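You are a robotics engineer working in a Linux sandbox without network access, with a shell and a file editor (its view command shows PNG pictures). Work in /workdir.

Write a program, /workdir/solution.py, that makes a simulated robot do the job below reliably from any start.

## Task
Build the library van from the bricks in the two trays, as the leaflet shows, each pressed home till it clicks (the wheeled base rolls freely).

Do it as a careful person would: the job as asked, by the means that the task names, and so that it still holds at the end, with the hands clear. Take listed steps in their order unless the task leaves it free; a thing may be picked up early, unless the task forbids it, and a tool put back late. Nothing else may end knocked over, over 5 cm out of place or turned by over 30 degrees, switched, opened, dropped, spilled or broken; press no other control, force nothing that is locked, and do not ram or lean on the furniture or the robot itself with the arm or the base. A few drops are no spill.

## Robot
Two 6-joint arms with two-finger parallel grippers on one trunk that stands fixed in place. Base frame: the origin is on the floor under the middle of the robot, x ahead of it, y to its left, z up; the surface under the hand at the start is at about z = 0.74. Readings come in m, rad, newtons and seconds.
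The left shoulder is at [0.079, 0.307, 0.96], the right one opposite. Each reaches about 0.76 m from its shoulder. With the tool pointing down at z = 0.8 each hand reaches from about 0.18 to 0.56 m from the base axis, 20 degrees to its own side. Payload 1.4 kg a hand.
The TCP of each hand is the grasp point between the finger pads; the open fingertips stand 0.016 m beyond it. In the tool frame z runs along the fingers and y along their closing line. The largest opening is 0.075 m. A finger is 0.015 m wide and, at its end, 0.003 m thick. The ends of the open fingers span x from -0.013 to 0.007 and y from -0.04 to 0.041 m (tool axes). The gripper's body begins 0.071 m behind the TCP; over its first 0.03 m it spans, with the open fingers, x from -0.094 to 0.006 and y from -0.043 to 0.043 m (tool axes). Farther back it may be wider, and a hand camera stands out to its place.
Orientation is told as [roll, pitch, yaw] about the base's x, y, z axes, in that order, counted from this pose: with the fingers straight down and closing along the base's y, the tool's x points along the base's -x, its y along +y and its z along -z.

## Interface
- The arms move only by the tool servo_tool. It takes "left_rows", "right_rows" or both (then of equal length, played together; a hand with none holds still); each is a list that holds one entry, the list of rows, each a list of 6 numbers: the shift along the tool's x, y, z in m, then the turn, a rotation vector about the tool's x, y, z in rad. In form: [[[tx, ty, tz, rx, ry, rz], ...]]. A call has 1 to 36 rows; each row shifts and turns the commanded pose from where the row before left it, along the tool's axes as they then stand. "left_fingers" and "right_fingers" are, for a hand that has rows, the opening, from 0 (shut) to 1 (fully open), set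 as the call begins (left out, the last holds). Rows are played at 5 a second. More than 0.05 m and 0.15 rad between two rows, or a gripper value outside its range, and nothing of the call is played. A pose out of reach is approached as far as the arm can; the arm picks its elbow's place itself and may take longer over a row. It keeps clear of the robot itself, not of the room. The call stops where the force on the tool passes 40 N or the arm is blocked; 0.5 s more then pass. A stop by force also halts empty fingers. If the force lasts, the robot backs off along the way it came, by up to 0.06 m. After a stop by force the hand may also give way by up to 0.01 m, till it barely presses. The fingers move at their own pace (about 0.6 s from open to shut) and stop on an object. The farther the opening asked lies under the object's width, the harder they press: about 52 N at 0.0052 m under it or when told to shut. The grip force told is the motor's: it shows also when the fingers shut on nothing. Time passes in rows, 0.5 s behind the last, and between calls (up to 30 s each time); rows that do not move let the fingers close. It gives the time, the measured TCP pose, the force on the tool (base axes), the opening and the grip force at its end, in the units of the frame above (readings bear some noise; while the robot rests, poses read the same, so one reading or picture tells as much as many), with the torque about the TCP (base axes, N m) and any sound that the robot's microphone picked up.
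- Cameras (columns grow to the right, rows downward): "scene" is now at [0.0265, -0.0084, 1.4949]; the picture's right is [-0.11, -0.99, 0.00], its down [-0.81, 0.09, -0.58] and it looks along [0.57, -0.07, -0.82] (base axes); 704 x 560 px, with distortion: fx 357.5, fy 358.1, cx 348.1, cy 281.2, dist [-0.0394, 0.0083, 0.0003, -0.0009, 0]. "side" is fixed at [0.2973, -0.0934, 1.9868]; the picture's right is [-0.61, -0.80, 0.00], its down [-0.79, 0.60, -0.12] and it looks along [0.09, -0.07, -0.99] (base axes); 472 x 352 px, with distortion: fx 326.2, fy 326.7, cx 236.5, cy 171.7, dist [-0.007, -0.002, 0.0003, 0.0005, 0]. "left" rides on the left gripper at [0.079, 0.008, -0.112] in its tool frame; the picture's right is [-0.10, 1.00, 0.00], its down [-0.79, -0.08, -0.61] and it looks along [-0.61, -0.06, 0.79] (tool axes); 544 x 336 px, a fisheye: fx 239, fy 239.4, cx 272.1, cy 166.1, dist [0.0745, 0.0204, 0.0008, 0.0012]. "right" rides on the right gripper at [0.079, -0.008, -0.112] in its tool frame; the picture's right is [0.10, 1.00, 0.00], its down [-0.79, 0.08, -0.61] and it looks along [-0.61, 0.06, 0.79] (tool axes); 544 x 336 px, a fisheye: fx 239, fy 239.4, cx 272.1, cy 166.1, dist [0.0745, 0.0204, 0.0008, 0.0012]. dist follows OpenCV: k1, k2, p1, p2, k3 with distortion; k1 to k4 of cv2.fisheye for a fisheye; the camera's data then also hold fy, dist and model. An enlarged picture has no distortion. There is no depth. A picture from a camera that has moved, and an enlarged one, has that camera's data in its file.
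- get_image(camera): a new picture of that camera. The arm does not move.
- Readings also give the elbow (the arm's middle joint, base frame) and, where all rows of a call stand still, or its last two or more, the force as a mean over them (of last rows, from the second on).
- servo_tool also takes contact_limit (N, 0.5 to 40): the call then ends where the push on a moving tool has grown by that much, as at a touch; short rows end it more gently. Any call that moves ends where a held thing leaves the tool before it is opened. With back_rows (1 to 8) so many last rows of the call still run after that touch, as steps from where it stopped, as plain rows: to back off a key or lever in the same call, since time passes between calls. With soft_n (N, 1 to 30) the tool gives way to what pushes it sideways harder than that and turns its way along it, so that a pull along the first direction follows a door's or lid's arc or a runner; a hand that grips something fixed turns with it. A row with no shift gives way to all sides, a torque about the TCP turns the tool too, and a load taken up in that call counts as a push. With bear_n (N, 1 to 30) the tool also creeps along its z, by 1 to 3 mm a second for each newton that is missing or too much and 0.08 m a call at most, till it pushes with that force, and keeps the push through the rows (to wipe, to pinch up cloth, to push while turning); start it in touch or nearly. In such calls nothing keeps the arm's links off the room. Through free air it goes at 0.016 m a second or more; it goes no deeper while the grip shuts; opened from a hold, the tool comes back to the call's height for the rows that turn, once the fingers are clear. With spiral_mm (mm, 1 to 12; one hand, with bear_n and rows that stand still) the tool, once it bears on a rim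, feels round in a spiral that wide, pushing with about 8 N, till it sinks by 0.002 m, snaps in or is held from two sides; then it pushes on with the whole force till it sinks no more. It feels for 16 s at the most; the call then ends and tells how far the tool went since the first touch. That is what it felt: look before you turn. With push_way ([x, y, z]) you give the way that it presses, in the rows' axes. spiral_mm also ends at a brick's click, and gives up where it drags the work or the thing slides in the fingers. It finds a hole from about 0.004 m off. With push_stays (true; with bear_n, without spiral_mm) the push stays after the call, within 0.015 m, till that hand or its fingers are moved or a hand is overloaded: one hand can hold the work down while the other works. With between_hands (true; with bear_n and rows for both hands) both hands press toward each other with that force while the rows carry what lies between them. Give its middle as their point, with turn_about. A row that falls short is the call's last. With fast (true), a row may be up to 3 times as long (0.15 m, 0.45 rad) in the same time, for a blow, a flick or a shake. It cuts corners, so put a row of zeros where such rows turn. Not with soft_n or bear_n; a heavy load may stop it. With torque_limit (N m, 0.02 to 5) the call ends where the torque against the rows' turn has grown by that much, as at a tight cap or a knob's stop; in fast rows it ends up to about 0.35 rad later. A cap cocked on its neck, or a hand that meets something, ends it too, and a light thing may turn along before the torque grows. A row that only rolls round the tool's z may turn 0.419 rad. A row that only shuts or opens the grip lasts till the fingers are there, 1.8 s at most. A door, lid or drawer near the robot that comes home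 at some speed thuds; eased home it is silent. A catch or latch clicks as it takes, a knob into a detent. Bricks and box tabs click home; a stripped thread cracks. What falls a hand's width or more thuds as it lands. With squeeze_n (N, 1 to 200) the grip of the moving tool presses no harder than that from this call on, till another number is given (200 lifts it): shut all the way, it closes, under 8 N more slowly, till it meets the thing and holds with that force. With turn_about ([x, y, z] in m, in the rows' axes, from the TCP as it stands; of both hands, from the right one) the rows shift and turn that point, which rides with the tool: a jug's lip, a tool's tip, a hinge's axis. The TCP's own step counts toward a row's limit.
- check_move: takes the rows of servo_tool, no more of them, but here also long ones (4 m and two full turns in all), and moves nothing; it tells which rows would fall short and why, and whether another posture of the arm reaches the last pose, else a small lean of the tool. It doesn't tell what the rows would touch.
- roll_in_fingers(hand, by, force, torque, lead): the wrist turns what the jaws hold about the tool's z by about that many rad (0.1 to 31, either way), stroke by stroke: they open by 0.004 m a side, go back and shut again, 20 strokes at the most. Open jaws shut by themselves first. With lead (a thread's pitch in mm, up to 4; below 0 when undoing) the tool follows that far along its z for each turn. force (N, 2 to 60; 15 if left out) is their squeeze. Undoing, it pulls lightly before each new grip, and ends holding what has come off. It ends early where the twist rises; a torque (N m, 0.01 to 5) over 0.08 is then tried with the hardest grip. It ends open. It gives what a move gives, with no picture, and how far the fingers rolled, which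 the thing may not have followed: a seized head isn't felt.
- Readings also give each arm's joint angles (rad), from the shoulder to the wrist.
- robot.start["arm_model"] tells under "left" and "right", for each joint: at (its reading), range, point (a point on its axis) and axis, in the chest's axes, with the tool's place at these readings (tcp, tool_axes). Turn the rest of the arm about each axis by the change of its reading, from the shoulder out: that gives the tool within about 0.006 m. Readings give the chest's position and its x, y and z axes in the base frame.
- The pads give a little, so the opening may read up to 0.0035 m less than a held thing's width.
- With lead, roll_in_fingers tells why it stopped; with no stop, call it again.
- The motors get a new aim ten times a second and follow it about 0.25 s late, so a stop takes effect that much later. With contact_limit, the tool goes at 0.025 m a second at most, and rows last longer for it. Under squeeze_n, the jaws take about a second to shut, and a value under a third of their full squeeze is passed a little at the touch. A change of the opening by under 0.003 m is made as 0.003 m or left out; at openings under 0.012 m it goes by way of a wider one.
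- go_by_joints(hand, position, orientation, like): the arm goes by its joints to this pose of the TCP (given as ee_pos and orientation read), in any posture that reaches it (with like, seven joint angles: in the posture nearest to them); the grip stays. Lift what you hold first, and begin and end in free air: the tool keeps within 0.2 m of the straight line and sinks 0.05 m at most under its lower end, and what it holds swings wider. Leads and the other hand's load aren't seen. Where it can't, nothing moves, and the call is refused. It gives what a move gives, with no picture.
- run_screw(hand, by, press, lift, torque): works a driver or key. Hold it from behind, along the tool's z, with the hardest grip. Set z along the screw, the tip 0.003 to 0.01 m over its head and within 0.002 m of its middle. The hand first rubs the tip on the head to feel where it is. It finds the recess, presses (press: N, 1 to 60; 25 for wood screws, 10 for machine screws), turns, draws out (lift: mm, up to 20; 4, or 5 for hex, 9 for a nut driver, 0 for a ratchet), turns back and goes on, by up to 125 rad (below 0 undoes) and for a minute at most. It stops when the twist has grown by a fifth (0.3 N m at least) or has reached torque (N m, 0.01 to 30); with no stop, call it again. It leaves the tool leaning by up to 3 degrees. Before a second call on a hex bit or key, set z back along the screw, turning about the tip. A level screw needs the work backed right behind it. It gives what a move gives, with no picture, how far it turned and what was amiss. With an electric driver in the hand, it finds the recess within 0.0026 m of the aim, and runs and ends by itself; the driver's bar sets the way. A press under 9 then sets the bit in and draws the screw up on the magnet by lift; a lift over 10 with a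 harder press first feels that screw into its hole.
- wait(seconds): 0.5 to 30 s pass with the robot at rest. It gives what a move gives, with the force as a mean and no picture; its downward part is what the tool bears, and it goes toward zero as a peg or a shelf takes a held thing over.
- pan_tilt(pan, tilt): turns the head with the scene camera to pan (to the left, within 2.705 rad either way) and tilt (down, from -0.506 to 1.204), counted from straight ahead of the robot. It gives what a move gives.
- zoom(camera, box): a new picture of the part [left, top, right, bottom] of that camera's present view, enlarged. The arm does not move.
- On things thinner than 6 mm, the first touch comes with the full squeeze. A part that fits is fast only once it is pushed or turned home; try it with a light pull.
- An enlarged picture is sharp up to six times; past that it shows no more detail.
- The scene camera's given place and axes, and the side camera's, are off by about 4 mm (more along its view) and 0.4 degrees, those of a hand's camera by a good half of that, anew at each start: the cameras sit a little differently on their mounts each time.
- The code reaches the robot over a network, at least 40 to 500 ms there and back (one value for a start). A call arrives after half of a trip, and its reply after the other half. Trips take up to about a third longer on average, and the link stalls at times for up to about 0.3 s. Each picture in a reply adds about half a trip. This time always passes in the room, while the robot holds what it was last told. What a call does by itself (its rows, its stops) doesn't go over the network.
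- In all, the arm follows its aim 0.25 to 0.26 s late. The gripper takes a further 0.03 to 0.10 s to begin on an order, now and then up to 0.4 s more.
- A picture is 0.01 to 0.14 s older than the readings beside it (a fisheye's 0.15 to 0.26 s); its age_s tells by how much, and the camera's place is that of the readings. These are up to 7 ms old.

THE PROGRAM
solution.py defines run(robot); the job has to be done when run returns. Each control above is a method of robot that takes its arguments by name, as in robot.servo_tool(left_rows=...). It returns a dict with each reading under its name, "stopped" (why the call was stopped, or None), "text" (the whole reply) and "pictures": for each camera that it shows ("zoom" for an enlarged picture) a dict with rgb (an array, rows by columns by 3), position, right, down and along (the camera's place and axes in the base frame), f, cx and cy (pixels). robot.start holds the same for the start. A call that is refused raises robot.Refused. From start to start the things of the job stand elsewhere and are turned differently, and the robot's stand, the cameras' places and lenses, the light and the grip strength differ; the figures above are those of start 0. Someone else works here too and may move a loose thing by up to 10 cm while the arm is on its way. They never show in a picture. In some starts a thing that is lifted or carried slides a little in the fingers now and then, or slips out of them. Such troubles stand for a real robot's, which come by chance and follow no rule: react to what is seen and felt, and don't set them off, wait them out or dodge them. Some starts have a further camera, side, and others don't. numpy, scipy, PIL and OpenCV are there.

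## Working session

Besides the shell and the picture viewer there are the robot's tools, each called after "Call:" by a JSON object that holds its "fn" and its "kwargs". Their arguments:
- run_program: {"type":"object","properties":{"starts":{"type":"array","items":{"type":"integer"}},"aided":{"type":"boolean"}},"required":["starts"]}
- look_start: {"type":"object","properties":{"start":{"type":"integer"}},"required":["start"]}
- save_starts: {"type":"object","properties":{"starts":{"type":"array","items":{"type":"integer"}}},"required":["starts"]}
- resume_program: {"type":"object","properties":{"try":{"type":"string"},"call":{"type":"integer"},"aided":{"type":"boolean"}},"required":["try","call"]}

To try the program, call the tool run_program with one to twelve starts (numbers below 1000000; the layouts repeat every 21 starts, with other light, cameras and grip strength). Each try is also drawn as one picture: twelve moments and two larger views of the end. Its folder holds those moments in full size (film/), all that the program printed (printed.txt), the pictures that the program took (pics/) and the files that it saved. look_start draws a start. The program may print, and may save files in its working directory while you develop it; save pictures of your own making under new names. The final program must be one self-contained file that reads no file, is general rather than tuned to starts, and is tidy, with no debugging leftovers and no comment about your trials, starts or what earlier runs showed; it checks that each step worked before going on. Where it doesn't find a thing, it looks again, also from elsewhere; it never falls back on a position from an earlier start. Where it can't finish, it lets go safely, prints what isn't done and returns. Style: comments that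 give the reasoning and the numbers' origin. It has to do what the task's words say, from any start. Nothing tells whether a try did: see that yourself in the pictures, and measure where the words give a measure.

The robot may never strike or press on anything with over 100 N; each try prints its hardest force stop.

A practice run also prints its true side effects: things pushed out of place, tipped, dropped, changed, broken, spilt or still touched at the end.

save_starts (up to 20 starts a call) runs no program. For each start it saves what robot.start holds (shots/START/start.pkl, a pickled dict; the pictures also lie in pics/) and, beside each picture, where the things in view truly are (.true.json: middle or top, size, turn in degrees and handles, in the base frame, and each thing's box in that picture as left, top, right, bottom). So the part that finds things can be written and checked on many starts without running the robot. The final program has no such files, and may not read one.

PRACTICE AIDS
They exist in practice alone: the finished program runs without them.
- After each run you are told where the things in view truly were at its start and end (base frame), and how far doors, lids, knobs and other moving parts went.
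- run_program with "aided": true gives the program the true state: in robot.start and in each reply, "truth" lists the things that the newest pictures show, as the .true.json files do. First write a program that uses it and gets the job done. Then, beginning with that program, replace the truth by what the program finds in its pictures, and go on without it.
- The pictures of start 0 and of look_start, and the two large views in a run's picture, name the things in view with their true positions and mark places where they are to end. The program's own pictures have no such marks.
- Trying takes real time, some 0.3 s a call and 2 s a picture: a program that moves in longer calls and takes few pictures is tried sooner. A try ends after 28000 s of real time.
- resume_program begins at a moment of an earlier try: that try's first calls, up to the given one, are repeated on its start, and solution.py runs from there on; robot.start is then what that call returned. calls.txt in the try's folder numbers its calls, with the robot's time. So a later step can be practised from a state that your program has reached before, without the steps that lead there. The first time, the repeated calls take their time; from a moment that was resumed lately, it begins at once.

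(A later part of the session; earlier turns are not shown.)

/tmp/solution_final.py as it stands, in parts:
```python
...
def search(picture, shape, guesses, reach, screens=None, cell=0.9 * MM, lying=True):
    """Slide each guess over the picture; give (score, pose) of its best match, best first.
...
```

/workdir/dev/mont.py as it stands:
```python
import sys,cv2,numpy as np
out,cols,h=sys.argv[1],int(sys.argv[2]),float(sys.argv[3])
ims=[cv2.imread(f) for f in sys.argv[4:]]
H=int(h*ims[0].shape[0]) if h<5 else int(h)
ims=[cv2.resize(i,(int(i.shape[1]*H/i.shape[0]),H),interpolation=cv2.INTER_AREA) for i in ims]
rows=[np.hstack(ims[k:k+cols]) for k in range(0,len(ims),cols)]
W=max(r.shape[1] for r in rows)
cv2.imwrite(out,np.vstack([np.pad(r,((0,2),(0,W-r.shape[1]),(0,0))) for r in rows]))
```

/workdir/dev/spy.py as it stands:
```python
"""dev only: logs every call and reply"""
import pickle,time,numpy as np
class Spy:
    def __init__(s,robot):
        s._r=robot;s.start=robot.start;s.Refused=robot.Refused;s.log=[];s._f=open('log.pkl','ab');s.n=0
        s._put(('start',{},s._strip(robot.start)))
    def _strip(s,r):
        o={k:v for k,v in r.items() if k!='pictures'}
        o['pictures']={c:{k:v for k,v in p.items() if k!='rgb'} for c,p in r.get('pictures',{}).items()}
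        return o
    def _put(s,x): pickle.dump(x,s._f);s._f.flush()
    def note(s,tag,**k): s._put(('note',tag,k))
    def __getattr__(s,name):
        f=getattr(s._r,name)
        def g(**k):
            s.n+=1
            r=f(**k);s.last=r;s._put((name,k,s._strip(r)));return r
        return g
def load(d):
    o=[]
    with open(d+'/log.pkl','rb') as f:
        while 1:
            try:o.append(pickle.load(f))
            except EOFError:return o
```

View /tmp/m.png

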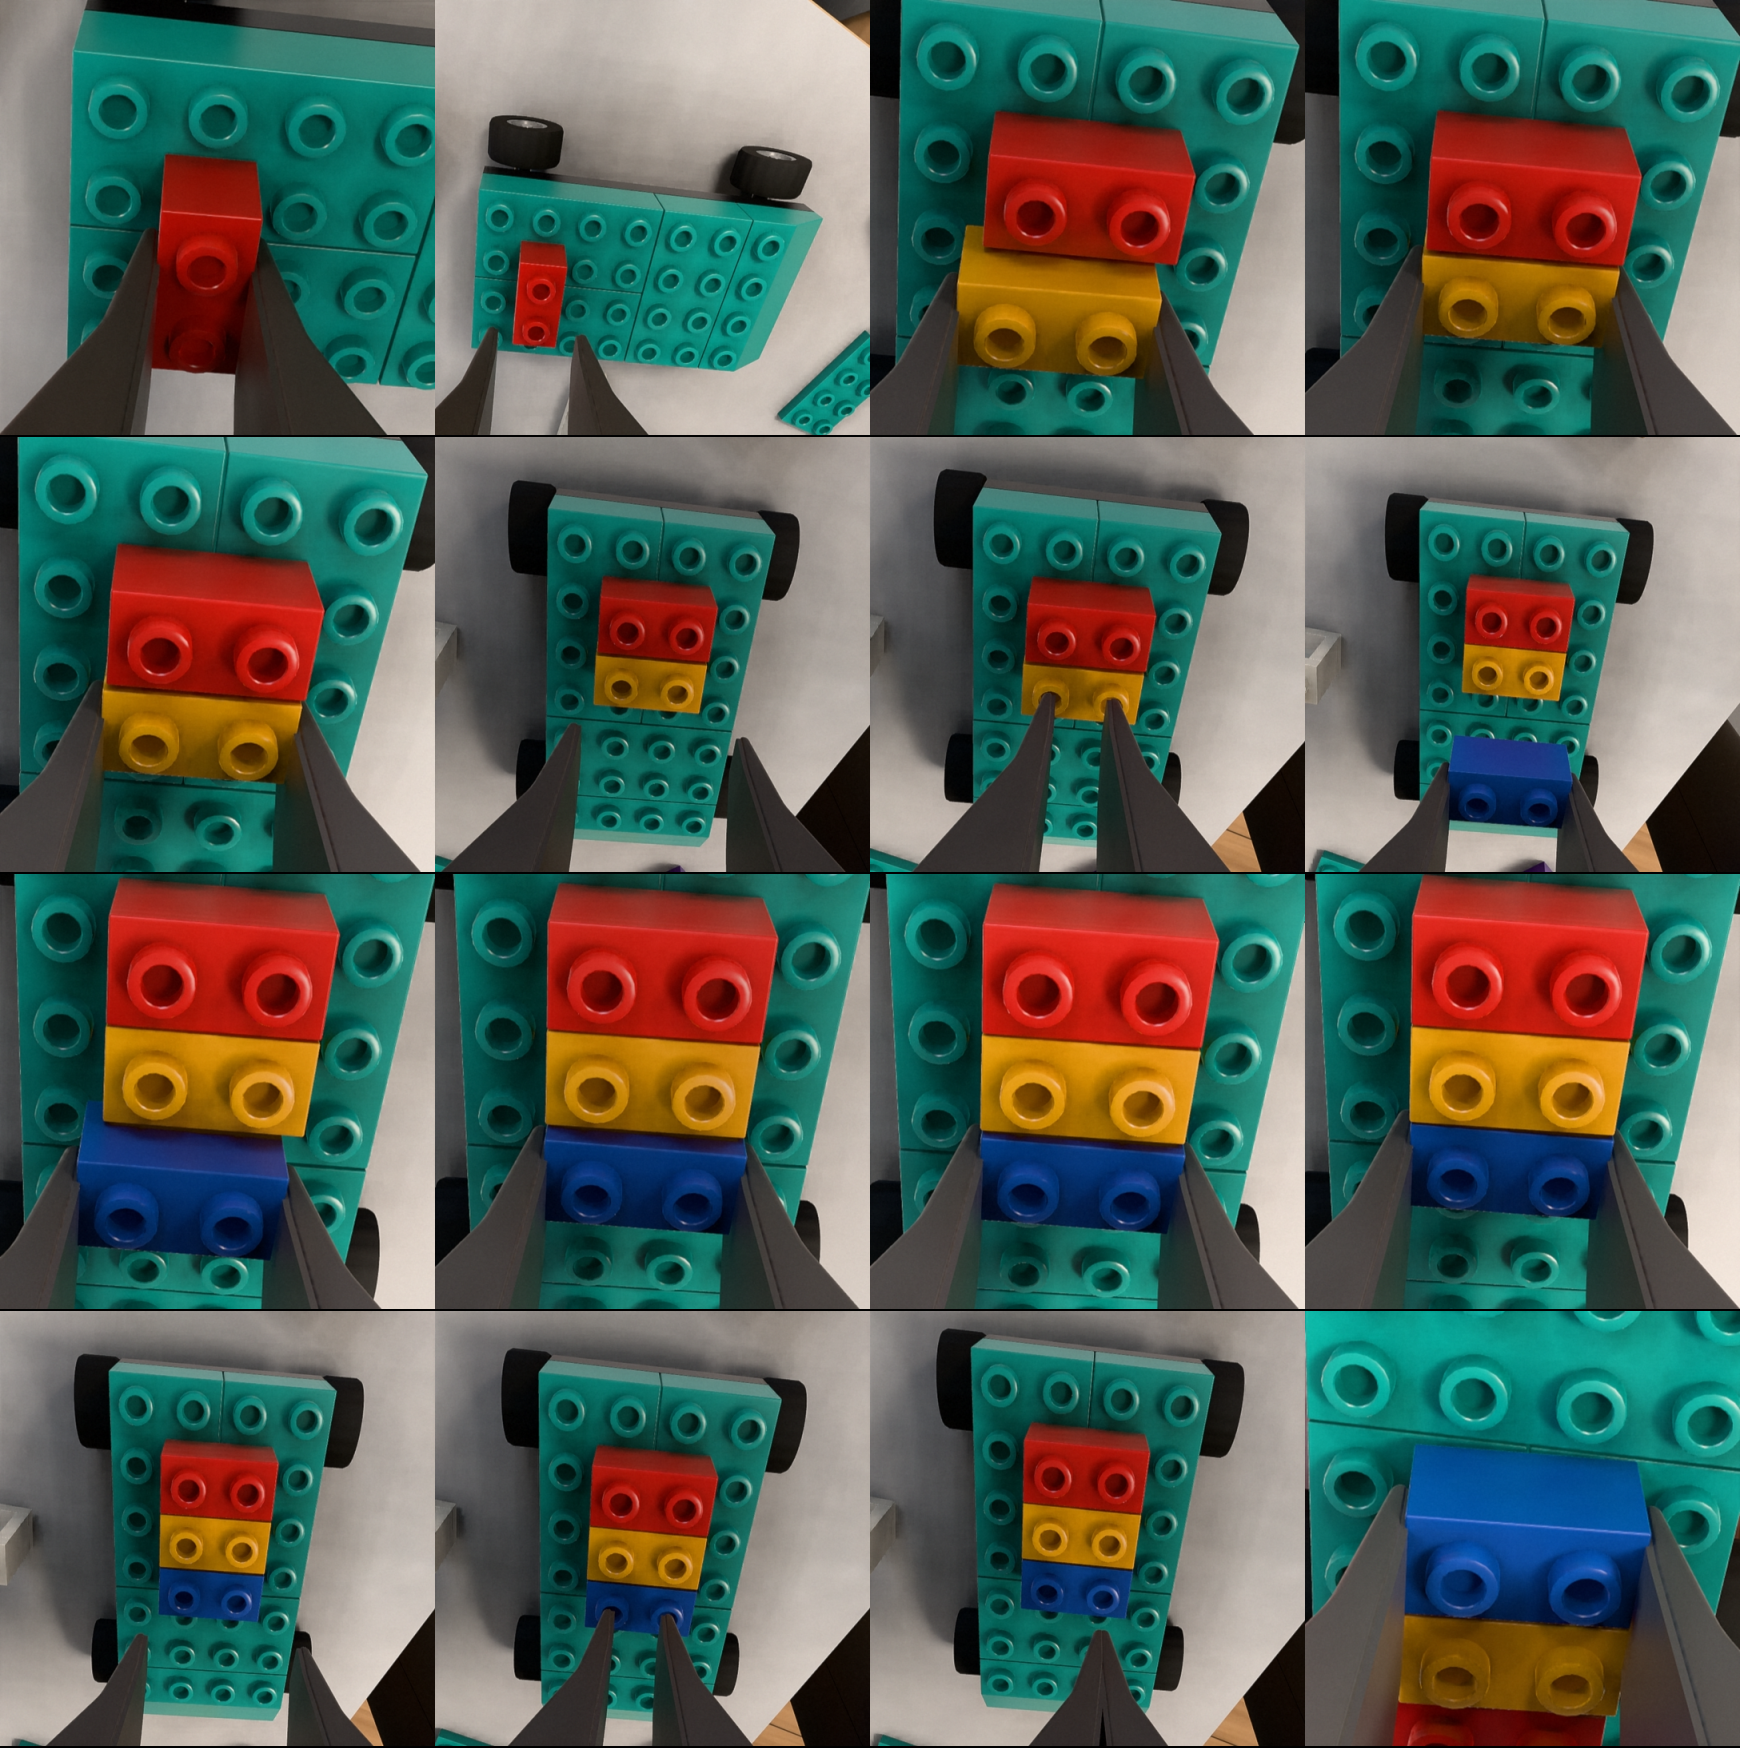

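```bash
cd /workdir && d=runs/056_start184/pics; python dev/mont.py /tmp/m.png 4 0.6 $d/598_zoom.png $d/602_zoom.png $d/605_zoom.png $d/609_zoom.png $d/630_zoom.png $d/635_zoom.png $d/639_zoom.png $d/663_zoom.png; cat src/70_fetch.py
```

```text
# ---------------------------------------------------------------------------
# Moving parts to where they are needed
# ---------------------------------------------------------------------------

HANDY_REACH = 0.35      # from its shoulder, an arm is steadiest about here
STEADY_REACH = 0.41     # with the van's middle farther out, the arm sways over its far side
FAR, PULL = 0.62, 0.045     # past this reach only tilted grips are left; how far such a part is pulled in
NUDGE = 0.025           # takes a part off a rim and leaves room for a finger
AWKWARD = 6.5           # a grip that costs more is tilted, leaning and skewed all at once, or has failed
# Half length and width of the patch kept free for the van: room to roll, and for the fingers.
SITE = np.array([0.105, 0.07])


def ease(hand, tools):
    """Slack (rad) left at these poses and on the way back from them; under 0 they won't do."""
    joints = hand.joints_for(tools)
    slack = np.minimum(hand.link.slack(joints) - 0.06, hand.slack(tools @ shift(z=-FIRST_LOOK)) - 0.02)
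    # Where an upright tool would sway, a tilted one has to do: that brings the wrist nearer.
    return np.where((tools[..., 2, 2] < -0.99) & (hand.link.sway(joints) > 1.2 * MM), -1, slack)


class Porter(Bench):
    """Plans which hand takes a part by which grip, and where it sets it down."""

    def __init__(self, robot):
        super().__init__(robot)
        self.builder = None     # the hand that mounts the parts
        self.site = None        # where the van is to stand

    def times_failed(self, hand, tools):
        """For each of these poses, how many grips within 20 mm and 12 degrees of it have gone wrong."""
        near = pose(np.full((3, 3), 0.2), [0.02] * 3) + MM
        return sum((np.abs(tools[:, None] - tried) < near).all((2, 3)).any(1)
                   for other, tried in self.failures if other is hand) + np.zeros(len(tools))

    def ways_to_take(self, part, hands, grips, obstacles):
        """(cost, hand, grip) of the ways that are in reach, have room and have not failed twice; the best first."""
        tools = part.frame @ np.array([grip.tool for grip in grips])
        costs = np.array([grip.cost for grip in grips]) + (lean_costs(part, grips) if part.leaning else 0)
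        ways = [(cost + 0.06 / (slack + 0.04) + sway / MM + 4 * failed, hand, grip, sway) for hand in hands
                for grip, cost, slack, sway, failed in zip(grips, costs, ease(hand, tools),
                                                           hand.link.sway(hand.joints_for(tools)),
                                                           self.times_failed(hand, tools))
                if slack > 0 and failed < 2 and cost < np.inf]
        for cost, hand, grip, sway in sorted(ways, key=lambda way: way[0])[:250]:
            room = self.opening_for(part.frame @ grip.tool, grip.width, obstacles)[1]
            if room > LEAST_ROOM:
                yield cost + max(0, 1 - (room - sway) / (5 * MM)) * 3, hand, grip

    def on_site(self, points, margin=0.0):
        site = self.van.frame if self.van_stands_well() else self.site
        return (np.abs(apply(inverse(site), points)[..., :2]) < SITE + margin).all(-1)

    def free_places(self, part, obstacles, shunned=None, lying=None):
        """Poses on the table or in a tray with room around them, and what each costs.

        The part lies on the same side as now, or as in the given pose.
        """
        lying = part.shape.set_on(0, part.shape.rests[part.rest] if lying is None else lying)
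        lying = shift(*-apply(lying, part.shape.middle)[:2]) @ lying
        spots = np.array([(x, y, TABLE + 9 * MM) for x in np.arange(self.furniture.front + 0.035, 0.6, 0.015)
                          for y in np.arange(-0.42, 0.421, 0.015)])
        radius = np.linalg.norm(apply(lying, part.shape.corners)[:, :2], axis=1).max()
        spare = np.minimum(obstacles.distance(spots, 0.08), spots[:, 0] - self.furniture.front - 0.01) - radius
        fit = (spare > 5 * MM) & ~self.on_site(spots, radius - 3 * MM)
        if shunned is not None:
            fit &= np.linalg.norm(spots[:, None, :2] - shunned[:, :2], axis=2).min(1) > 0.06 + radius
        spots, spare = spots[fit], spare[fit]
        costs = (np.abs(self.builder.link.reach(spots) - HANDY_REACH) / 0.07) ** 2 - np.minimum(spare, 0.025) / 0.012
        costs += np.linalg.norm(spots - part.middle, axis=1) / 0.4
        yaws = np.array([spin(z=yaw * DEG) for yaw in range(0, 360, 15)]) @ lying
        places = np.array([shift(x, y, self.furniture.level((x, y))) for x, y, _ in spots]).reshape(-1, 1, 4, 4) @ yaws
        return places.reshape(-1, 4, 4), np.repeat(costs, len(yaws))

    def places_for_builder(self, part, grips, obstacles):
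        """The free places from which the builder reaches the part with one of these grips."""
        places, costs = self.free_places(part, obstacles)
        slack = np.max([ease(self.builder, places @ grip.tool) for grip in grips[:8]], 0)
        fit = slack > 0.02
        return places[fit], costs[fit] + 0.06 / (slack[fit] + 0.02)

    def plan_carry(self, part, ways, places, costs, obstacles, grips_after=None):
        """The best (hand, grip, place) that has room at the place, also for one of the grips after."""
        if not ways or not len(places):
            return None
        tools = [inverse(squared(inverse(grip.tool), part.shape)) for _, _, grip in ways]
        slack = np.array([ease(hand, places @ tool) for (_, hand, _), tool in zip(ways, tools)])
        totals = np.add.outer([cost for cost, _, _ in ways], costs) + 0.03 / (np.abs(slack) + 0.02)
        totals[slack <= 0] = np.inf
        for _ in range(min(200, (slack > 0).sum())):
            way, index = np.unravel_index(totals.argmin(), totals.shape)
            (_, hand, grip), there = ways[way], Part(part.colour, part.kind, places[index])
            if self.opening_for(there.frame @ tools[way], grip.width, obstacles)[1] >= LEAST_ROOM + MM and (
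                    grips_after is None or any(self.ways_to_take(there, [self.builder], grips_after, obstacles))):
                return hand, grip, there.frame
            # What is in the way there may well be in the way of the neighbouring plans.
            totals += 0.2 * (np.linalg.norm((places - there.frame)[:, :2, 3], axis=1) < 0.02)
            totals[way, index] = np.inf
        return None

    def some_ways(self, part, obstacles):
        """A choice of ways to take a part, with each hand that can."""
        grips = grips_for(part.kind, part.rest)
        if part.leaning:    # an upright tool is then steeply tilted against the part
            grips = grips + grips_for(part.kind, part.rest, (-25, -35, -45))
        return [way for hand in self.hands
                for way in itertools.islice(self.ways_to_take(part, [hand], grips, obstacles), 30)]

    def carry(self, part, plan):
        hand, grip, place = plan
        self.pick(hand, part, grip)
        self.put_down(hand, place, place @ inverse(squared(inverse(grip.tool), part.shape)))

    def set_aside(self, hand, grips_after=None):
        """Set the held part down: best where the builder can take it anew, at worst where it came from."""
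        part, obstacles = hand.held, self.obstacles(hand.held)
        way = [(0, hand, Grip(inverse(hand.hold), min(hand.opening, 4 * PITCH), 0))]
        plan = grips_after and self.plan_carry(part, way, *self.places_for_builder(part, grips_after, obstacles),
                                               obstacles, grips_after)
        plan = plan or self.plan_carry(part, way, *self.free_places(part, obstacles), obstacles)
        place = plan[2] if plan else hand.taken_at @ hand.hold
        self.put_down(hand, place, place @ inverse(hand.hold))

    def in_the_way(self, part, tools, width):
        """The other loose parts that the gripper would come near at these poses."""
        return [other for other in self.parts if other not in (part, self.van)
                and any(self.opening_for(tool, width, Obstacles(other.shape.box.moved(other.frame)))[1]
                        < LEAST_ROOM + 1.5 * MM for tool in tools)]

    def clear_away(self, part, shunned, depth=0):
        """Move a part to some place that is off the site and away from these points."""
        obstacles = self.obstacles(part)
        plan = self.plan_carry(part, self.some_ways(part, obstacles),
                               *self.free_places(part, obstacles, shunned), obstacles)
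        if plan:
            return self.carry(part, plan)
        if depth < 2:
            for _, _, grip in self.some_ways(part, self.obstacles(part, loose=False))[:1]:
                for other in self.in_the_way(part, [part.frame @ grip.tool], grip.width)[:1]:
                    return self.clear_away(other, np.vstack([shunned, part.middle]), depth + 1)
        if self.nudge(part, obstacles):
            return None
        self.failures.clear()       # they may have been chance
        raise Trouble(f"the {part} cannot be moved out of the way")

    def nearest_hand(self, part):
        return min(self.hands, key=lambda hand: hand.link.reach(part.middle))

    def pull_nearer(self, part, obstacles):
        """Hook a stud with the fingertips and slide the part toward the shoulder; False if that can't be done.

        Over the part the tool can tilt more than beside it, and so it reaches farther.
        """
        hand, fork = self.nearest_hand(part), 4 * MM    # opened this far, the tips centre on the stud
        outward = unit((part.middle - hand.link.points[0]) * (1, 1, 0))
        pull = shift(*-PULL * outward)
        if (part.rest or part.kind.startswith("window")
                or obstacles.distance(apply(pull @ part.frame, part.shape.corners)).min() < 0):
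            return False    # it would roll, tip over or get caught
        # Pulled by a near stud in line with its middle, it follows without turning much.
        stud = min(apply(part.frame, part.shape.studs),
                   key=lambda stud: abs(np.cross(stud - part.middle, outward)[2]) + 0.5 * stud @ outward)
        for beyond, tilt in itertools.product((8 * MM, 2 * MM), (40, 44, 48, 52, 55)):
            tool = pose(pointing(math.atan2(outward[1], outward[0]), tilt * DEG), stud + beyond * outward)
            tool = tool @ shift(x=-FINGER_FRONT, z=-FINGERTIP)
            if ease(hand, shift(*3 * MM * outward) @ tool) > 0 and obstacles.room(tool, fork) > LEAST_ROOM:
                break
        else:
            return False
        note("PULL", hand=hand.name, part=str(part), beyond=beyond, tilt=tilt)
        on_part = inverse(part.frame) @ tool
        self.travel(hand, hand.joints_for(shift(z=0.015) @ tool @ shift(z=-0.04)), FULL_OPENING)
        for reach in (0.015, 5 * MM):
            self.confirm(hand, part, reach)
            hand.glide(shift(z=0.015) @ part.frame @ on_part @ shift(z=-0.01))
        hand.set_fingers(fork)
        tool = part.frame @ on_part
        hand.glide(shift(z=0.012) @ tool)
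        tool = shift(z=-2 * MM) @ tool      # so that the tips bear lightly on the top
        hand.glide(tool, step=0.003, free=False)
        note("  on it", miss=inverse(tool) @ hand.tool, force=hand.force)
        hand.glide(shift(*-(PULL + beyond - STUD_RADIUS) * outward) @ tool, step=0.004, free=False)
        note("  pulled", miss=inverse(pull @ tool) @ hand.tool, force=hand.force)
        hand.glide(shift(z=0.03) @ hand.tool)
        hand.set_fingers(FULL_OPENING)
        # It is looked for halfway, as it may have come all the way or not at all.
        part.frame, part.seen_as = shift(*-PULL / 2 * outward) @ part.frame, None
        self.locate(hand, part, 0.03)
        return True

    def nudge(self, part, obstacles):
        """Push a cramped or leaning part out into the open with shut fingers; False if that can't be done."""
        points = apply(part.frame, box_points(part.shape.box.hulls[0], 5 * MM))
        outline, pushes = points * (1, 1, 0) + (0, 0, TABLE + TRAY_FLOOR), []
        if part.perched or part is self.van or obstacles.distance(outline).min() > 8 * MM:
            return False
        for heading, yaw, tilt in itertools.product(range(0, 360, 30), range(0, 360, 90), (0, 20, -20, 35, -35)):
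            way = spin(z=heading * DEG)[:3, 0]
            halfway, spare = (obstacles.distance(outline + share * NUDGE * way).min() for share in (0.6, 1))
            if halfway < 0 or spare < 8 * MM or not self.furniture.on_table(*(part.middle + NUDGE * way)[:2], 0.025):
                continue
            run_up = ((part.middle - points) @ way).max() + 0.016
            for height in np.arange(part.bottom + 4 * MM, points[:, 2].max() - 5 * MM, 3 * MM):
                tool = pose(pointing((heading + yaw) * DEG, tilt * DEG), (*part.middle[:2], height))
                tools = np.array([shift(*way * (gone - run_up)) @ tool @ shift(z=-FINGERTIP)
                                  for gone in np.linspace(0, NUDGE + 0.011, 4)])
                hand = max(self.hands, key=lambda hand: ease(hand, tools).min())
                if ease(hand, tools).min() > 0 and min(obstacles.room(tool, 0) for tool in tools) > 4 * MM:
                    pushes.append((spare / MM - abs(tilt) / 10, hand, tools[[0, -1]]))
                    break
        if not pushes:
            return False
        _, hand, tools = max(pushes, key=lambda push: push[0])
        note("NUDGE", hand=hand.name, part=str(part), start=tools[0], end=tools[1])
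        middle = part.middle
        self.travel(hand, hand.joints_for(shift(z=0.015) @ tools[0] @ shift(z=-FIRST_LOOK)), FULL_OPENING)
        self.confirm(hand, part, 0.015)
        start, end = shift(*part.middle - middle) @ tools
        hand.poise(start @ shift(z=-LAST_LOOK), start, 0)
        hand.glide(start, step=0.005, free=False)
        note("  behind", miss=inverse(start) @ hand.tool, force=hand.force)
        hand.glide(end, step=0.004, free=False)
        note("  pushed", miss=inverse(end) @ hand.tool, force=hand.force)
        hand.glide(hand.tool @ shift(z=-FIRST_LOOK))
        hand.set_fingers(FULL_OPENING)
        pushed = shift(*NUDGE * unit((end - start)[:3, 3])) @ part.frame
        part.frame, part.seen_as = self.furniture.settled(part.shape, pushed), None
        self.locate(hand, part, 0.03)
        return True

    def bring(self, part, targets, grips_after=None):
        """One move that gets a part to one of its targets, or makes that easier.

        targets(obstacles) gives places and their costs.
        """
        obstacles = self.obstacles(part)
        ways = self.some_ways(part, obstacles)
        if self.nearest_hand(part).link.reach(part.middle) > FAR and all(cost > AWKWARD for cost, _, _ in ways):
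            if self.pull_nearer(part, obstacles):
                return None
        if part.leaning and all(cost > AWKWARD for cost, _, _ in ways) and self.nudge(part, obstacles):
            return None
        plan = self.plan_carry(part, ways, *targets(obstacles), obstacles, grips_after)
        if plan:
            return self.carry(part, plan)
        # Would it work without the other loose parts? Then one of them has to go.
        fixed = self.obstacles(part, loose=False)
        plan = self.plan_carry(part, self.some_ways(part, fixed), *targets(fixed), fixed, grips_after)
        if plan:
            _, grip, place = plan
            near = [other for other in self.parts if other not in (part, self.van)
                    and np.linalg.norm((other.frame - place)[:2, 3]) < 0.1]
            near.sort(key=lambda other: np.linalg.norm((other.frame - place)[:2, 3]))
            for other in (near if ways else self.in_the_way(part, [part.frame @ grip.tool], grip.width))[:1]:
                return self.clear_away(other, np.array([part.middle, place[:3, 3]]))
        # Else halfway: to where a hand can take it from straight above.
        plan = self.plan_carry(part, ways, *self.free_places(part, obstacles, part.middle[None]), obstacles)
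        if plan:
            return self.carry(part, plan)
        if self.nudge(part, obstacles):
            return None
        self.failures.clear()
        raise Trouble(f"no hand can take the {part}")

    def turn_over(self, part):
        """One move toward standing a fallen part upright.

        The table lets the tool tilt by about 45 degrees either way, which rolls the
        part nearly onto its next side; it drops the rest of the way as it is let go.
        """
        obstacles, grips = self.obstacles(part), rolling_grips(part)
        ways = [] if part.leaning else list(itertools.islice(self.ways_to_take(part, self.hands, grips, obstacles), 30))
        for angle, way in sorted(itertools.product((90, 84, 78), ways), key=lambda pair: pair[1][0] - pair[0] / 3):
            lying = part.shape.set_on(TABLE, rolled(part, way[2], angle))
            if Obstacles(Solids()).room(lying @ way[2].tool, way[2].width + 0.014) > LEAST_ROOM + MM:
                plan = self.plan_carry(part, [way], *self.free_places(part, obstacles, lying=lying), obstacles)
                if plan:
                    return self.carry(part, plan)
        return self.bring(part, lambda obstacles: self.places_for_builder(part, grips, obstacles), grips)

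    def choose_site(self):
        """Pick the builder and the van's place.

        The van stands across that arm's reach. The arm comes down on an arc, and
        so pushes sideways on the wheels, where they do not roll.
        """
        furniture, fixed, sites = self.furniture, Obstacles(self.furniture.solids), []
        loose = np.array([part.middle for part in self.parts if part is not self.van]).reshape(-1, 3)
        outline = box_points(box_corners((-0.08, -0.047, 5 * MM), (0.08, 0.047, 6 * MM)), 0.01)
        for hand, x, y in itertools.product(self.hands, np.arange(0.28, 0.52, 0.01), np.arange(-0.4, 0.401, 0.01)):
            shoulder, reach = hand.link.points[0], hand.link.reach(np.array([x, y, 0]))
            level = furniture.level((x, y))
            self.site = flat(x, y, level, math.atan2(y - shoulder[1], x - shoulder[0]) + math.pi / 2)
            points = apply(self.site, outline)
            if (not 0.3 < reach < 0.47 or points[:, 0].min() < furniture.front + 0.02
                    or fixed.distance(points).min() < 5 * MM):
                continue
            # Parts on the site or out of this hand's reach cost a move each, and the middle is
            # needed for handing parts over. A tray only serves if the free table is too far off.
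            moves = self.on_site(loose, 0.015).sum() + 0.5 * (hand.link.reach(loose) > 0.47).sum()
            cost = ((reach - HANDY_REACH) / 0.04) ** 2 + 0.6 * moves - min(y * np.sign(shoulder[1]), 0.2) / 0.03
            sites.append((cost + 10 * (level > TABLE) + 20 * (reach > STEADY_REACH), hand, self.site))
        if not sites:
            raise Trouble("there is no room for the van")
        _, self.builder, self.site = min(sites, key=lambda site: site[0])
        note("SITE", hand=self.builder.name, site=self.site, reach=float(self.builder.link.reach(self.site[:3, 3])))

    def van_stands_well(self):
        """Once it is built on, the van is only carried back if it has gone far or to the table's edge,
        and if it still fits in the gripper."""
        miss, leeway = inverse(self.site) @ self.van.frame, 2.5 if self.mounted else 1
        wheels = apply(self.van.frame, [(x, y * WHEEL_FACES[1], 0) for x in (-AXLE, AXLE) for y in (-1, 1)])
        return (np.abs([miss[0, 3] / 0.025, miss[1, 3] / 0.015, miss[1, 0] / math.sin(9 * DEG)]).max() < leeway
                and wheels[:, 0].min() > self.furniture.front + 3 * MM or self.van.shape.high[2] > 0.102)

    def prepare_site(self):
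        """One move toward having the van alone on its site; False if it is there already."""
        for part in sorted(self.parts, key=lambda part: np.linalg.norm(part.middle - self.site[:3, 3])):
            if part is not self.van and self.on_site(apply(part.frame, part.shape.corners), -8 * MM).any():
                self.clear_away(part, self.site[None, :3, 3])
                return True
        if self.van_stands_well():
            return False
        self.bring(self.van, lambda _: (np.array([self.site, self.site @ spin(z=math.pi)]), np.zeros(2)))
        return True
```

View /tmp/m.png

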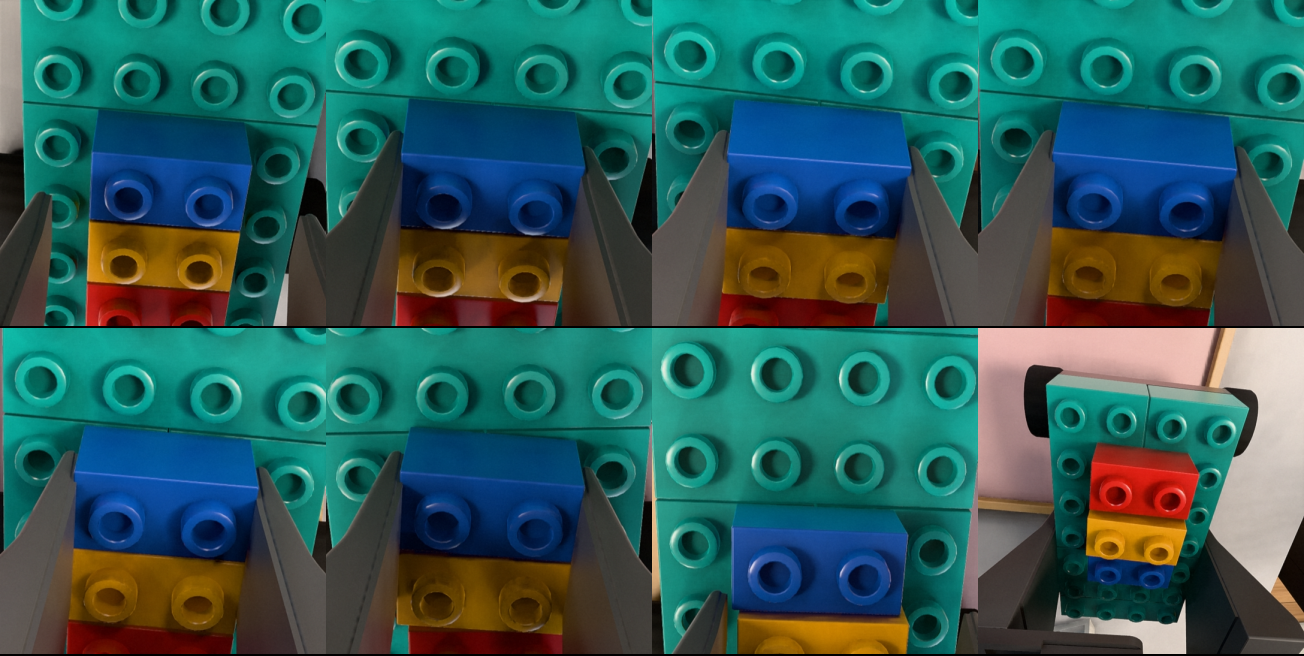

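```bash
cd /workdir && cat src/60_work.py
```

```text
# ---------------------------------------------------------------------------
# Handling single parts
# ---------------------------------------------------------------------------

PARKED = np.array([-0.5, -0.1, 1.62, 1.3, 1.57, 0])     # either arm; clear of the head's view
FIRST_LOOK, LAST_LOOK = 0.055, 0.026    # how far behind its grip the tool stands when it looks
WIDEST_LOOK = 0.04                      # a part that is farther from its place is left to the scene camera
FAIR_FIT = 0.42                         # a right model finds about 0.55 of its edges, a mere outline 0.35
ANY_POSE = [0.01] * 3 + [0.1] * 3       # the spread of a fit that is not held to a level
LEAST_ROOM = 2.5 * MM                   # beside a finger: the arm stops within about 1.5 mm


class Bench:
    """The table with what is on it, and the two hands that work there."""

    def __init__(self, robot):
        self.robot = robot
        self.sounds = []                        # a brick clicks as it latches, and pops if it comes loose again
        self.hands = [Hand(robot, name, self.sounds) for name in ("left", "right")]
        self.failures = []                      # grips gone wrong: the hand, and the tool's poses as planned and tried
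        self.dropped = set()                    # names of the parts that have slipped out of a hand
        self.vanished = None                    # the part that a close look has just failed to find
        self.furniture, self.van, self.parts, self.mounted = None, None, [], []

    def obstacles(self, *ignored, loose=True):
        solids = self.furniture.solids
        for part in self.parts:
            if part not in ignored and (loose or part is self.van):
                solids += (part.shape.solids if part is self.van else part.shape.box).moved(part.frame)
        return Obstacles(solids)

    @staticmethod
    def raised(hand, joints, height):
        """Joint angles that hold the tool as these do, but at least that high and, if need be, nearer."""
        tool = hand.tool_at(joints)
        inward = (hand.link.points[0] - tool[:3, 3]) * (1, 1, 0)
        tool = shift(z=max(0, TABLE + height - tool[2, 3])) @ tool
        lifted = hand.joints_for(np.array([shift(*inward * share) @ tool for share in np.arange(0, 0.5, 0.03)]))
        reached = hand.link.slack(lifted) > 0.01
        return lifted[reached.argmax()] if reached.any() else joints - (0, 2 * height, 0, 0, 0, 0)

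    @staticmethod
    def way_room(hand, path, openings, obstacles):
        room, load = np.inf, box_points(hand.held.shape.box.hulls[0], 0.008) if hand.held else None
        for joints in path:
            tool = hand.tool_at(joints)
            room = min(room, tool[2, 3] - FINGERTIP - TABLE, *(obstacles.room(tool, opening) for opening in openings))
            if hand.held:
                points = apply(tool @ hand.hold, load)
                room = min(room, obstacles.distance(points).min(), points[:, 2].min() - TABLE)
        return room

    def travel(self, hand, goal, fingers=None):
        """Go to these joint angles by the lowest of a few ways that keeps clear."""
        for other in self.hands:
            if other is not hand and np.abs(goal - PARKED).max() > 0.05:
                self.park(other)
        start, obstacles = hand.joints, self.obstacles(hand.held)
        openings = {round(opening, 3) for opening in (hand.opening, fingers) if opening is not None}
        enough = min(0.018, 0.8 * self.way_room(hand, [start, goal], openings, obstacles))
        routes = [[]] + [[self.raised(hand, start, height), self.raised(hand, goal, height)]
                         for height in (0.09, 0.12, 0.16, 0.2)]
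        routes.append([routes[-1][0], np.r_[(start[0] + goal[0]) / 2, PARKED[1:5], (start[5] + goal[5]) / 2],
                       routes[-1][1]])
        ways = []
        for stations in routes:
            path = joint_path(start, *stations, goal)
            fine = np.linspace(np.array([start] + path[:-1]), np.array(path), 3)[1:].reshape(-1, 6)
            ways.append((self.way_room(hand, fine, openings, obstacles), path))
            if ways[-1][0] >= enough:
                break
        room, path = max(ways, key=lambda way: way[0])
        note("travel", hand=hand.name, route=len(ways), room=room * 1e3)
        hand.follow(path, fingers)

    def park(self, hand):
        if np.abs(hand.joints - PARKED).max() > 0.05:
            if self.furniture is None:
                hand.follow(joint_path(hand.joints, PARKED))
            else:
                self.travel(hand, PARKED)

    def screens(self, hand, target):
        """All that may hide the target from the hand's camera."""
        solids = hand.finger_screens()
        for part in self.parts:
            if part not in (target, hand.held) and np.linalg.norm(part.middle - target.middle) < 0.13:
                solids += part.shape.bodies.moved(part.frame)
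        if hand.held not in (None, target):
            solids += hand.held.shape.solids.moved(hand.tool @ hand.hold)
        return solids

    def locate(self, hand, part, reach):
        """Find a part near its last place in a close-up, and note where it is."""
        rough = len(hand.sightings) < 2     # the hand's errors are still unknown
        reach, leeway = max(reach, 0.025 * rough), 0.03 if rough else 0.012
        picture = hand.look(apply(part.frame, part.shape.corners), reach)
        screens = self.screens(hand, part)
        spread = ANY_POSE if rough or part.perched or part.leaning else lying_spread(0.005, 0.005, 0.02, 0.1)
        fit = fit_near(picture, part.shape, part.frame, reach, spread, screens)
        if part is self.van or reach > 8 * MM:      # the van may have rolled at any time
            fit = in_right_row(picture, part.shape, fit, spread, screens)
        if part is not self.van and reach > 8 * MM and (fit.score < FAIR_FIT or str(part) in self.dropped):
            fit = self.second_thoughts(picture, part, fit, spread, screens)
        note("locate", hand=hand.name, part=str(part), score=fit.score, miss=inverse(part.frame) @ fit.frame,
             picture=picture, shapes=[(part.shape, fit.frame)], screens=screens, keep=(part.colour, part.kind, part.frame, reach, rough, screens.hulls, len(self.mounted)))
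        if not self.believable(picture, part, fit, screens, leeway):
            if reach < WIDEST_LOOK:
                part.seen_as = None
                self.locate(hand, part, WIDEST_LOOK)
                return
            if part is not self.van:
                self.parts.remove(part)
                self.vanished = part
            raise Trouble(f"the {part} is not where it was")
        if np.abs(fit.frame - part.frame)[:3, :3].max() > 0.3:
            part.frame, part.seen_as = fit.frame, None
            raise Rethink(f"the {part} lies otherwise than was thought")
        if part.perched or str(part) in self.dropped and Part(part.colour, part.kind, fit.frame).leaning:
            part.frame = fit.frame      # only what lies flat can teach the hand
            return
        moved = np.linalg.norm((fit.frame - part.frame)[:2, 3]) > leeway
        if part.seen_as is None or moved:
            vagueness = (0.03 if moved else 5 * MM,) * 2 + (1.0,)
            part.seen_as = (self.furniture.settled(part.shape, part.frame), vagueness, object())
        part.frame = hand.learn(fit.frame, part is self.van, *part.seen_as)

    def confirm(self, hand, part, reach):
        """Locate a part that the hand is bound for. The room on the way was only checked for its old place."""
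        before = part.middle
        self.locate(hand, part, reach)
        if np.linalg.norm(part.middle - before) > 1.4 * reach:
            raise Rethink(f"the {part} lies elsewhere than was thought")

    def believable(self, picture, part, fit, screens, leeway):
        """Whether a fit shows the part.

        When a part has been taken away, its model catches on the van's studs or on a finger's
        edges. So beyond the leeway from its old place it has to fit well and lie in plain view.
        """
        if part is self.van:
            return fit.score > 0.2
        found = Part(part.colour, part.kind, fit.frame)
        if np.linalg.norm(found.middle - part.middle) > leeway:
            seen, facing = (visible_edges(picture, part.shape, fit.frame, solids) for solids in (screens, None))
            in_view = picture.holds(picture.project(apply(fit.frame, seen[:, :3]))[0]).sum() / len(facing)
            if fit.score < FAIR_FIT or in_view < 0.6 or found.overlaps(self.van):
                return False
        return fit.score > 0.25 and self.has_colour(picture, part, fit, screens)

    def second_thoughts(self, picture, part, fit, spread, screens):
        """This fit, or a clearly better one with the part turned or on another side.

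        Another side is unlikely unless the part has fallen.
        """
        tilted = part.perched or part.leaning or str(part) in self.dropped and fit.score < FAIR_FIT
        frames = [part.shape.upside_down(fit.frame)] + [
            other.frame for other in self.matches_in(picture, part, part.middle, part.bottom, screens, tilted)[:3]]
        others = [refine(picture, part.shape, frame, ANY_POSE if tilted else spread, 1.2 * MM, screens)
                  for frame in frames]

        def credit(other):
            likely = part.shape.rest_at(other.frame) == part.rest or str(part) in self.dropped
            return evidence_of(other) * (1 if other is fit else 0.9 if likely else 0.5)

        return max([fit] + [other for other in others if other.score > 0.33], key=credit)

    @staticmethod
    def colour_in(picture, colour):
        return colour_mask(colour, *hue_saturation_value(picture.smooth, np.percentile(picture.smooth, 80)), True)

    def has_colour(self, picture, part, fit, screens):
        """Whether what lies there has the part's colour; the one-by-two bricks differ in nothing else.

        Glare can whiten a whole face, so where the shape fits well it is enough that no other colour shows more.
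        """
        inside = silhouette(picture, part.shape.bodies.moved(fit.frame))
        clear = inside & ~silhouette(picture, screens)      # the rest may be hidden, or lie before a screen

        def shown(colour, where=clear):
            return (where & self.colour_in(picture, colour)).sum()

        return shown(part.colour, inside) > inside.sum() / 20 and (
            shown(part.colour) + (inside & ~clear).sum() > inside.sum() / 3
            or fit.score > FAIR_FIT and part.colour == max(HUES, key=shown))

    def matches_in(self, picture, part, point, height, screens, tilted=True):
        """How the part may lie, on any side and perhaps tilted, near a point on that level; the likeliest first."""
        pixel, models = picture.project(np.r_[point[:2], height + 0.01])[0], part.on_each_side()
        if tilted:
            picture.level_spread = (5 * MM, 0.1)
            tilts = [spin(*axis * angle * DEG) for axis in np.eye(2) for angle in (-38, -19, 19, 38)]
            models += [Part(part.colour, part.kind, tilt @ model.frame) for model in models for tilt in tilts]
        matches = matches_near(picture, self.colour_in(picture, part.colour), models,
                               pixel, 0.025, lambda _: height, screens)
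        return sorted((match for match in matches if not match.overlaps(self.van)), key=lambda match: -match.evidence)

    @staticmethod
    def opening_for(tool, width, obstacles):
        """The opening that leaves the fingers most room on both sides, and that room."""
        best = (-1, 0)
        for gap in (7 * MM, 4.5 * MM, 3 * MM):
            opening = min(FULL_OPENING, width + 2 * gap)
            room = obstacles.room(tool, opening)
            if room > 0:
                room = min(room, *(obstacles.room(tool @ shift(z=-back), opening) for back in (0.02, 0.045)))
            best = max(best, (min(room, (opening - width) / 2), opening))
            if room > gap:
                break
        return best[::-1]

    def pick(self, hand, part, grip):
        note("PICK", hand=hand.name, part=str(part), cost=grip.cost, reach=float(hand.link.reach(part.middle)))
        tools = [part.frame @ grip.tool]
        self.failures.append((hand, tools))     # until it has worked
        self.travel(hand, hand.joints_for(tools[0] @ shift(z=-FIRST_LOOK)), FULL_OPENING)
        self.confirm(hand, part, 0.015)
        tools.append(part.frame @ grip.tool)
        opening, room = self.opening_for(tools[1], grip.width, self.obstacles(part))
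        if room < LEAST_ROOM - MM or hand.slack(tools[1]) < 0.03:
            raise Rethink(f"the {part} has to be taken in another way")
        for attempt in range(6):
            tool = part.frame @ grip.tool
            hand.poise(tool @ shift(z=-LAST_LOOK), tool, opening)
            self.confirm(hand, part, 5 * MM)
            miss = twist_of(inverse(part.frame @ grip.tool) @ hand.tool)
            note("  above", miss=pose_of(miss), room=room * 1e3)
            if np.abs(miss[:2]).max() < (1.2 + 0.3 * attempt) * MM:
                break
        # Down along the tool, with the joints that have no part in that left alone.
        tool = part.frame @ grip.tool
        low = apply(tool, (0, 0, FINGERTIP))[2] < part.bottom + 3 * MM
        hand.glide(hand.tool @ shift(z=MM * low - miss[2]), step=0.006, free=not low)
        for attempt in range(4):
            miss = (inverse(tool) @ hand.tool)[:3, 3]
            note("  at grip", miss=inverse(tool) @ hand.tool, force=hand.force)
            if (np.abs(miss) < np.array([3, 4, 2.5]) * MM + 0.7 * attempt * MM).all():
                break
            if miss[2] < -6 * MM and np.linalg.norm(hand.force) > 10:
                raise Trouble(f"the fingers have met something on their way to the {part}")
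            hand.glide(tool, step=0.002, free=not low)
        else:
            raise Trouble(f"the {hand.name} hand does not get to the {part}")
        hand.set_fingers(0)
        note("  shut", miss=inverse(tool) @ hand.tool, force=hand.force, opening=hand.opening)
        width = np.ptp(part.shape.bodies.hulls[0], axis=0)[np.abs(grip.tool[:3, 1]).argmax()]
        if not width - 6 * MM < hand.opening < grip.width + 6 * MM:
            raise Trouble(f"the fingers have not shut on the {part}")
        hold, part.seen_as = inverse(hand.tool) @ part.frame, None
        hand.held, hand.hold, hand.taken_at = part, squared(hold, part.shape), hand.tool
        up = shift(z=0.03) @ hand.tool
        hand.glide(up if hand.slack(up) > 0.01 else hand.tool @ shift(z=-0.04))
        self.check_hold(hand, hold)
        self.failures.pop()

    @staticmethod
    def fit_held(hand, picture, screens, *other_holds):
        """Search for the part in the fingers. Between the pads it can only slide and tip."""
        shape, tool = hand.held.shape, hand.tool
        middle = apply(hand.hold, shape.middle)
        sight = unit((middle - hand.mount[:3, 3]) * (1, 0, 1))
        tipped = [shift(*middle + sight * depth * MM) @ spin(y=tip * DEG) @ shift(*-middle) @ hand.hold
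                  for depth in (-10, -5, 0, 5, 10) for tip in (-20, -10, 0, 10, 20)]
        # Seen from the side, a brick looks much the same when it is tipped, so what is expected counts for more.
        guesses = [(1.15, tool @ hold) for hold in (hand.hold, *other_holds)] + [
            (1, match) for _, match in search(picture, shape, list(tool @ tipped), 0.012, screens, lying=False)[:4]]
        spread = [0.004] * 3 + [0.06] * 3
        _, fit = max(((weight, refine(picture, shape, guess, spread, 3 * MM, screens)) for weight, guess in guesses),
                     key=lambda pair: pair[0] * pair[1].score * pair[1].count)
        return refine(picture, shape, fit.frame, spread, 1.2 * MM, screens)

    def check_hold(self, hand, *other_holds):
        """See how the part sits in the fingers."""
        part = hand.held
        part.frame = hand.tool @ hand.hold
        picture, screens = hand.look(apply(part.frame, part.shape.corners), 8 * MM), self.screens(hand, part)
        fit = self.fit_held(hand, picture, screens, *other_holds)
        note("hold", score=fit.score, miss=inverse(hand.tool @ hand.hold) @ fit.frame, picture=picture, opening=hand.opening,
             shapes=[(part.shape, fit.frame)], screens=screens, hold=hand.hold, keep=(part.kind, hand.tool))
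        if fit.score < 0.2:
            raise Trouble(f"the {part} does not sit in the fingers as it should")
        hand.hold, hand.hold_score = inverse(hand.tool) @ fit.frame, fit.score

    def landing(self, hand, frame, planned):
        """The tool's pose that gives the held part that pose, though it may have slid or tipped since the plan
        was made. Without room for that, the part is set down as it hangs."""
        shape, tool = hand.held.shape, frame @ inverse(hand.hold)
        if hand.slack(tool) > 0.02 and self.obstacles(hand.held).room(tool, hand.opening) > MM:
            return tool
        return shape.set_on(apply(frame, shape.corners)[:, 2].min(), planned @ hand.hold) @ inverse(hand.hold)

    def put_down(self, hand, frame, planned):
        part, tool = hand.held, self.landing(hand, frame, planned)
        note("PUT", hand=hand.name, part=str(part), at=frame)
        above = shift(z=0.025) @ tool
        self.travel(hand, hand.joints_for(above if hand.slack(above) > 0 else tool @ shift(z=-0.035)))
        with contextlib.suppress(Trouble):      # what can't be made out is set down by feel
            self.check_hold(hand)
        tool = self.landing(hand, frame, planned)
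        # The aim lies 3 mm under the surface, as the height is only known that well.
        hand.glide(shift(z=-3 * MM) @ tool, step=0.005, free=False)
        note("  down", miss=inverse(tool) @ hand.tool, force=hand.force)
        part.frame = self.furniture.settled(part.shape, hand.tool @ hand.hold)
        self.let_go(hand, self.opening_for(hand.tool, hand.opening, self.obstacles(part))[0])
        self.locate(hand, part, 9 * MM)

    @staticmethod
    def let_go(hand, opening):
        hand.held = None
        hand.set_fingers(opening)
        hand.glide(hand.tool @ shift(z=-0.045))
```

Call:
{"fn": "save_starts", "kwargs": {"starts": [184]}}

```text
shots/184: start.pkl, pics/000_scene.true.json, pics/000_right.true.json, pics/000_left.true.json, pics/000_side.true.json
```

```bash
cd /workdir && cat > dev/y1.py <<'E'
import sys,glob,collections,re; sys.path.insert(0,'dev')
import spy
C=collections.Counter();T=collections.Counter();n=0
for d in sorted(glob.glob('runs/0[45]*')):
    try: L=spy.load(d)
    except Exception as e: continue
    n+=1
    for name,k,r in L:
        if name=='note': continue
        if r.get('heard'): C[name,str(r['heard'])]+=1
        elif re.search('click|heard',r.get('text','')): T[name,re.findall('.{0,40}(?:click|heard).{0,40}',r['text'])[0]]+=1
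print(n)
for k,v in C.most_common(): print(v,k)
print(T.most_common(10))
L=spy.load('runs/057_start184')
print(L[516][2]['text']);print(L[517][0],L[517][2].keys(),L[517][2]['text'])
E
python dev/y1.py
cat > solution.py <<'E'
def run(robot):
    print(robot.start.get('heard'), robot.start['time'])
    for t in robot.start.get('truth',[]):
        if any(c in str(t) for c in ('blue','red','yellow one','wheeled')): print(t)
    r=robot.wait(seconds=0.5); print(r.get('heard'))
    r=robot.get_image(camera='right')
    for t in r.get('truth',[]):
        if any(c in str(t) for c in ('blue','red','yellow one','wheeled')): print(t)
E
```

```text
30
343 ('servo_tool', 'click')
13 ('servo_tool', 'pop')
4 ('servo_tool', 'pop, click')
4 ('servo_tool', 'thud')
1 ('servo_tool', 'click, pop')
1 ('servo_tool', 'pop, pop, pop')
1 ('servo_tool', 'pop, pop, pop, pop, pop, pop, pop, pop, thud, thud, thud, thud')
[]
time: 1020.7
left_ee_pos: [0.294, 0.43, 1.055]
left_orientation: [-0.004, -0.335, 0.506]
left_contact_force: [-1.6, 0.2, -0.5]
left_mean force: [-1.61, -0.26, -0.96]
left_torque: [0.02, 0.02, -0.04]
left_grip_width: 0.0449
left_grasp_force: 0.0
left_joint angles: [-0.51, -0.117, 0.0, 1.63, 1.293, 1.566, -0.003]
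left_elbow: [0.0512, 0.2949, 1.2221]
right_ee_pos: [0.3865, -0.1635, 0.8135]
right_orientation: [0.023, -0.012, -1.225]
right_contact_force: [-2.2, -0.9, 7.8]
right_mean force: [-2.83, -0.59, 9.11]
right_torque: [0.02, -0.13, 0.01]
right_grip_width: 0.0307
right_grasp_force: 50.0
right_joint angles: [0.276, 0.471, 0.0, 1.934, 0.712, 1.581, 1.501]
right_elbow: [0.194, -0.2621, 1.195]
right joints allow a turn about the tool's z of: [0.524, -3.665]
chest position: [-0.0, -0.0, 0.96]
chest axes: [[1.0, 0.0, 0.0001], [0.0, 1.0, 0.0], [-0.0001, 0.0, 1.0]]
head pan, tilt: [-0.002, 1.0]
heard: click
zoom dict_keys(['stopped', 'text', '4.58 times; it has an f, cx and cy of its own', 'pictures']) 4.58 times; it has an f, cx and cy of its own
```

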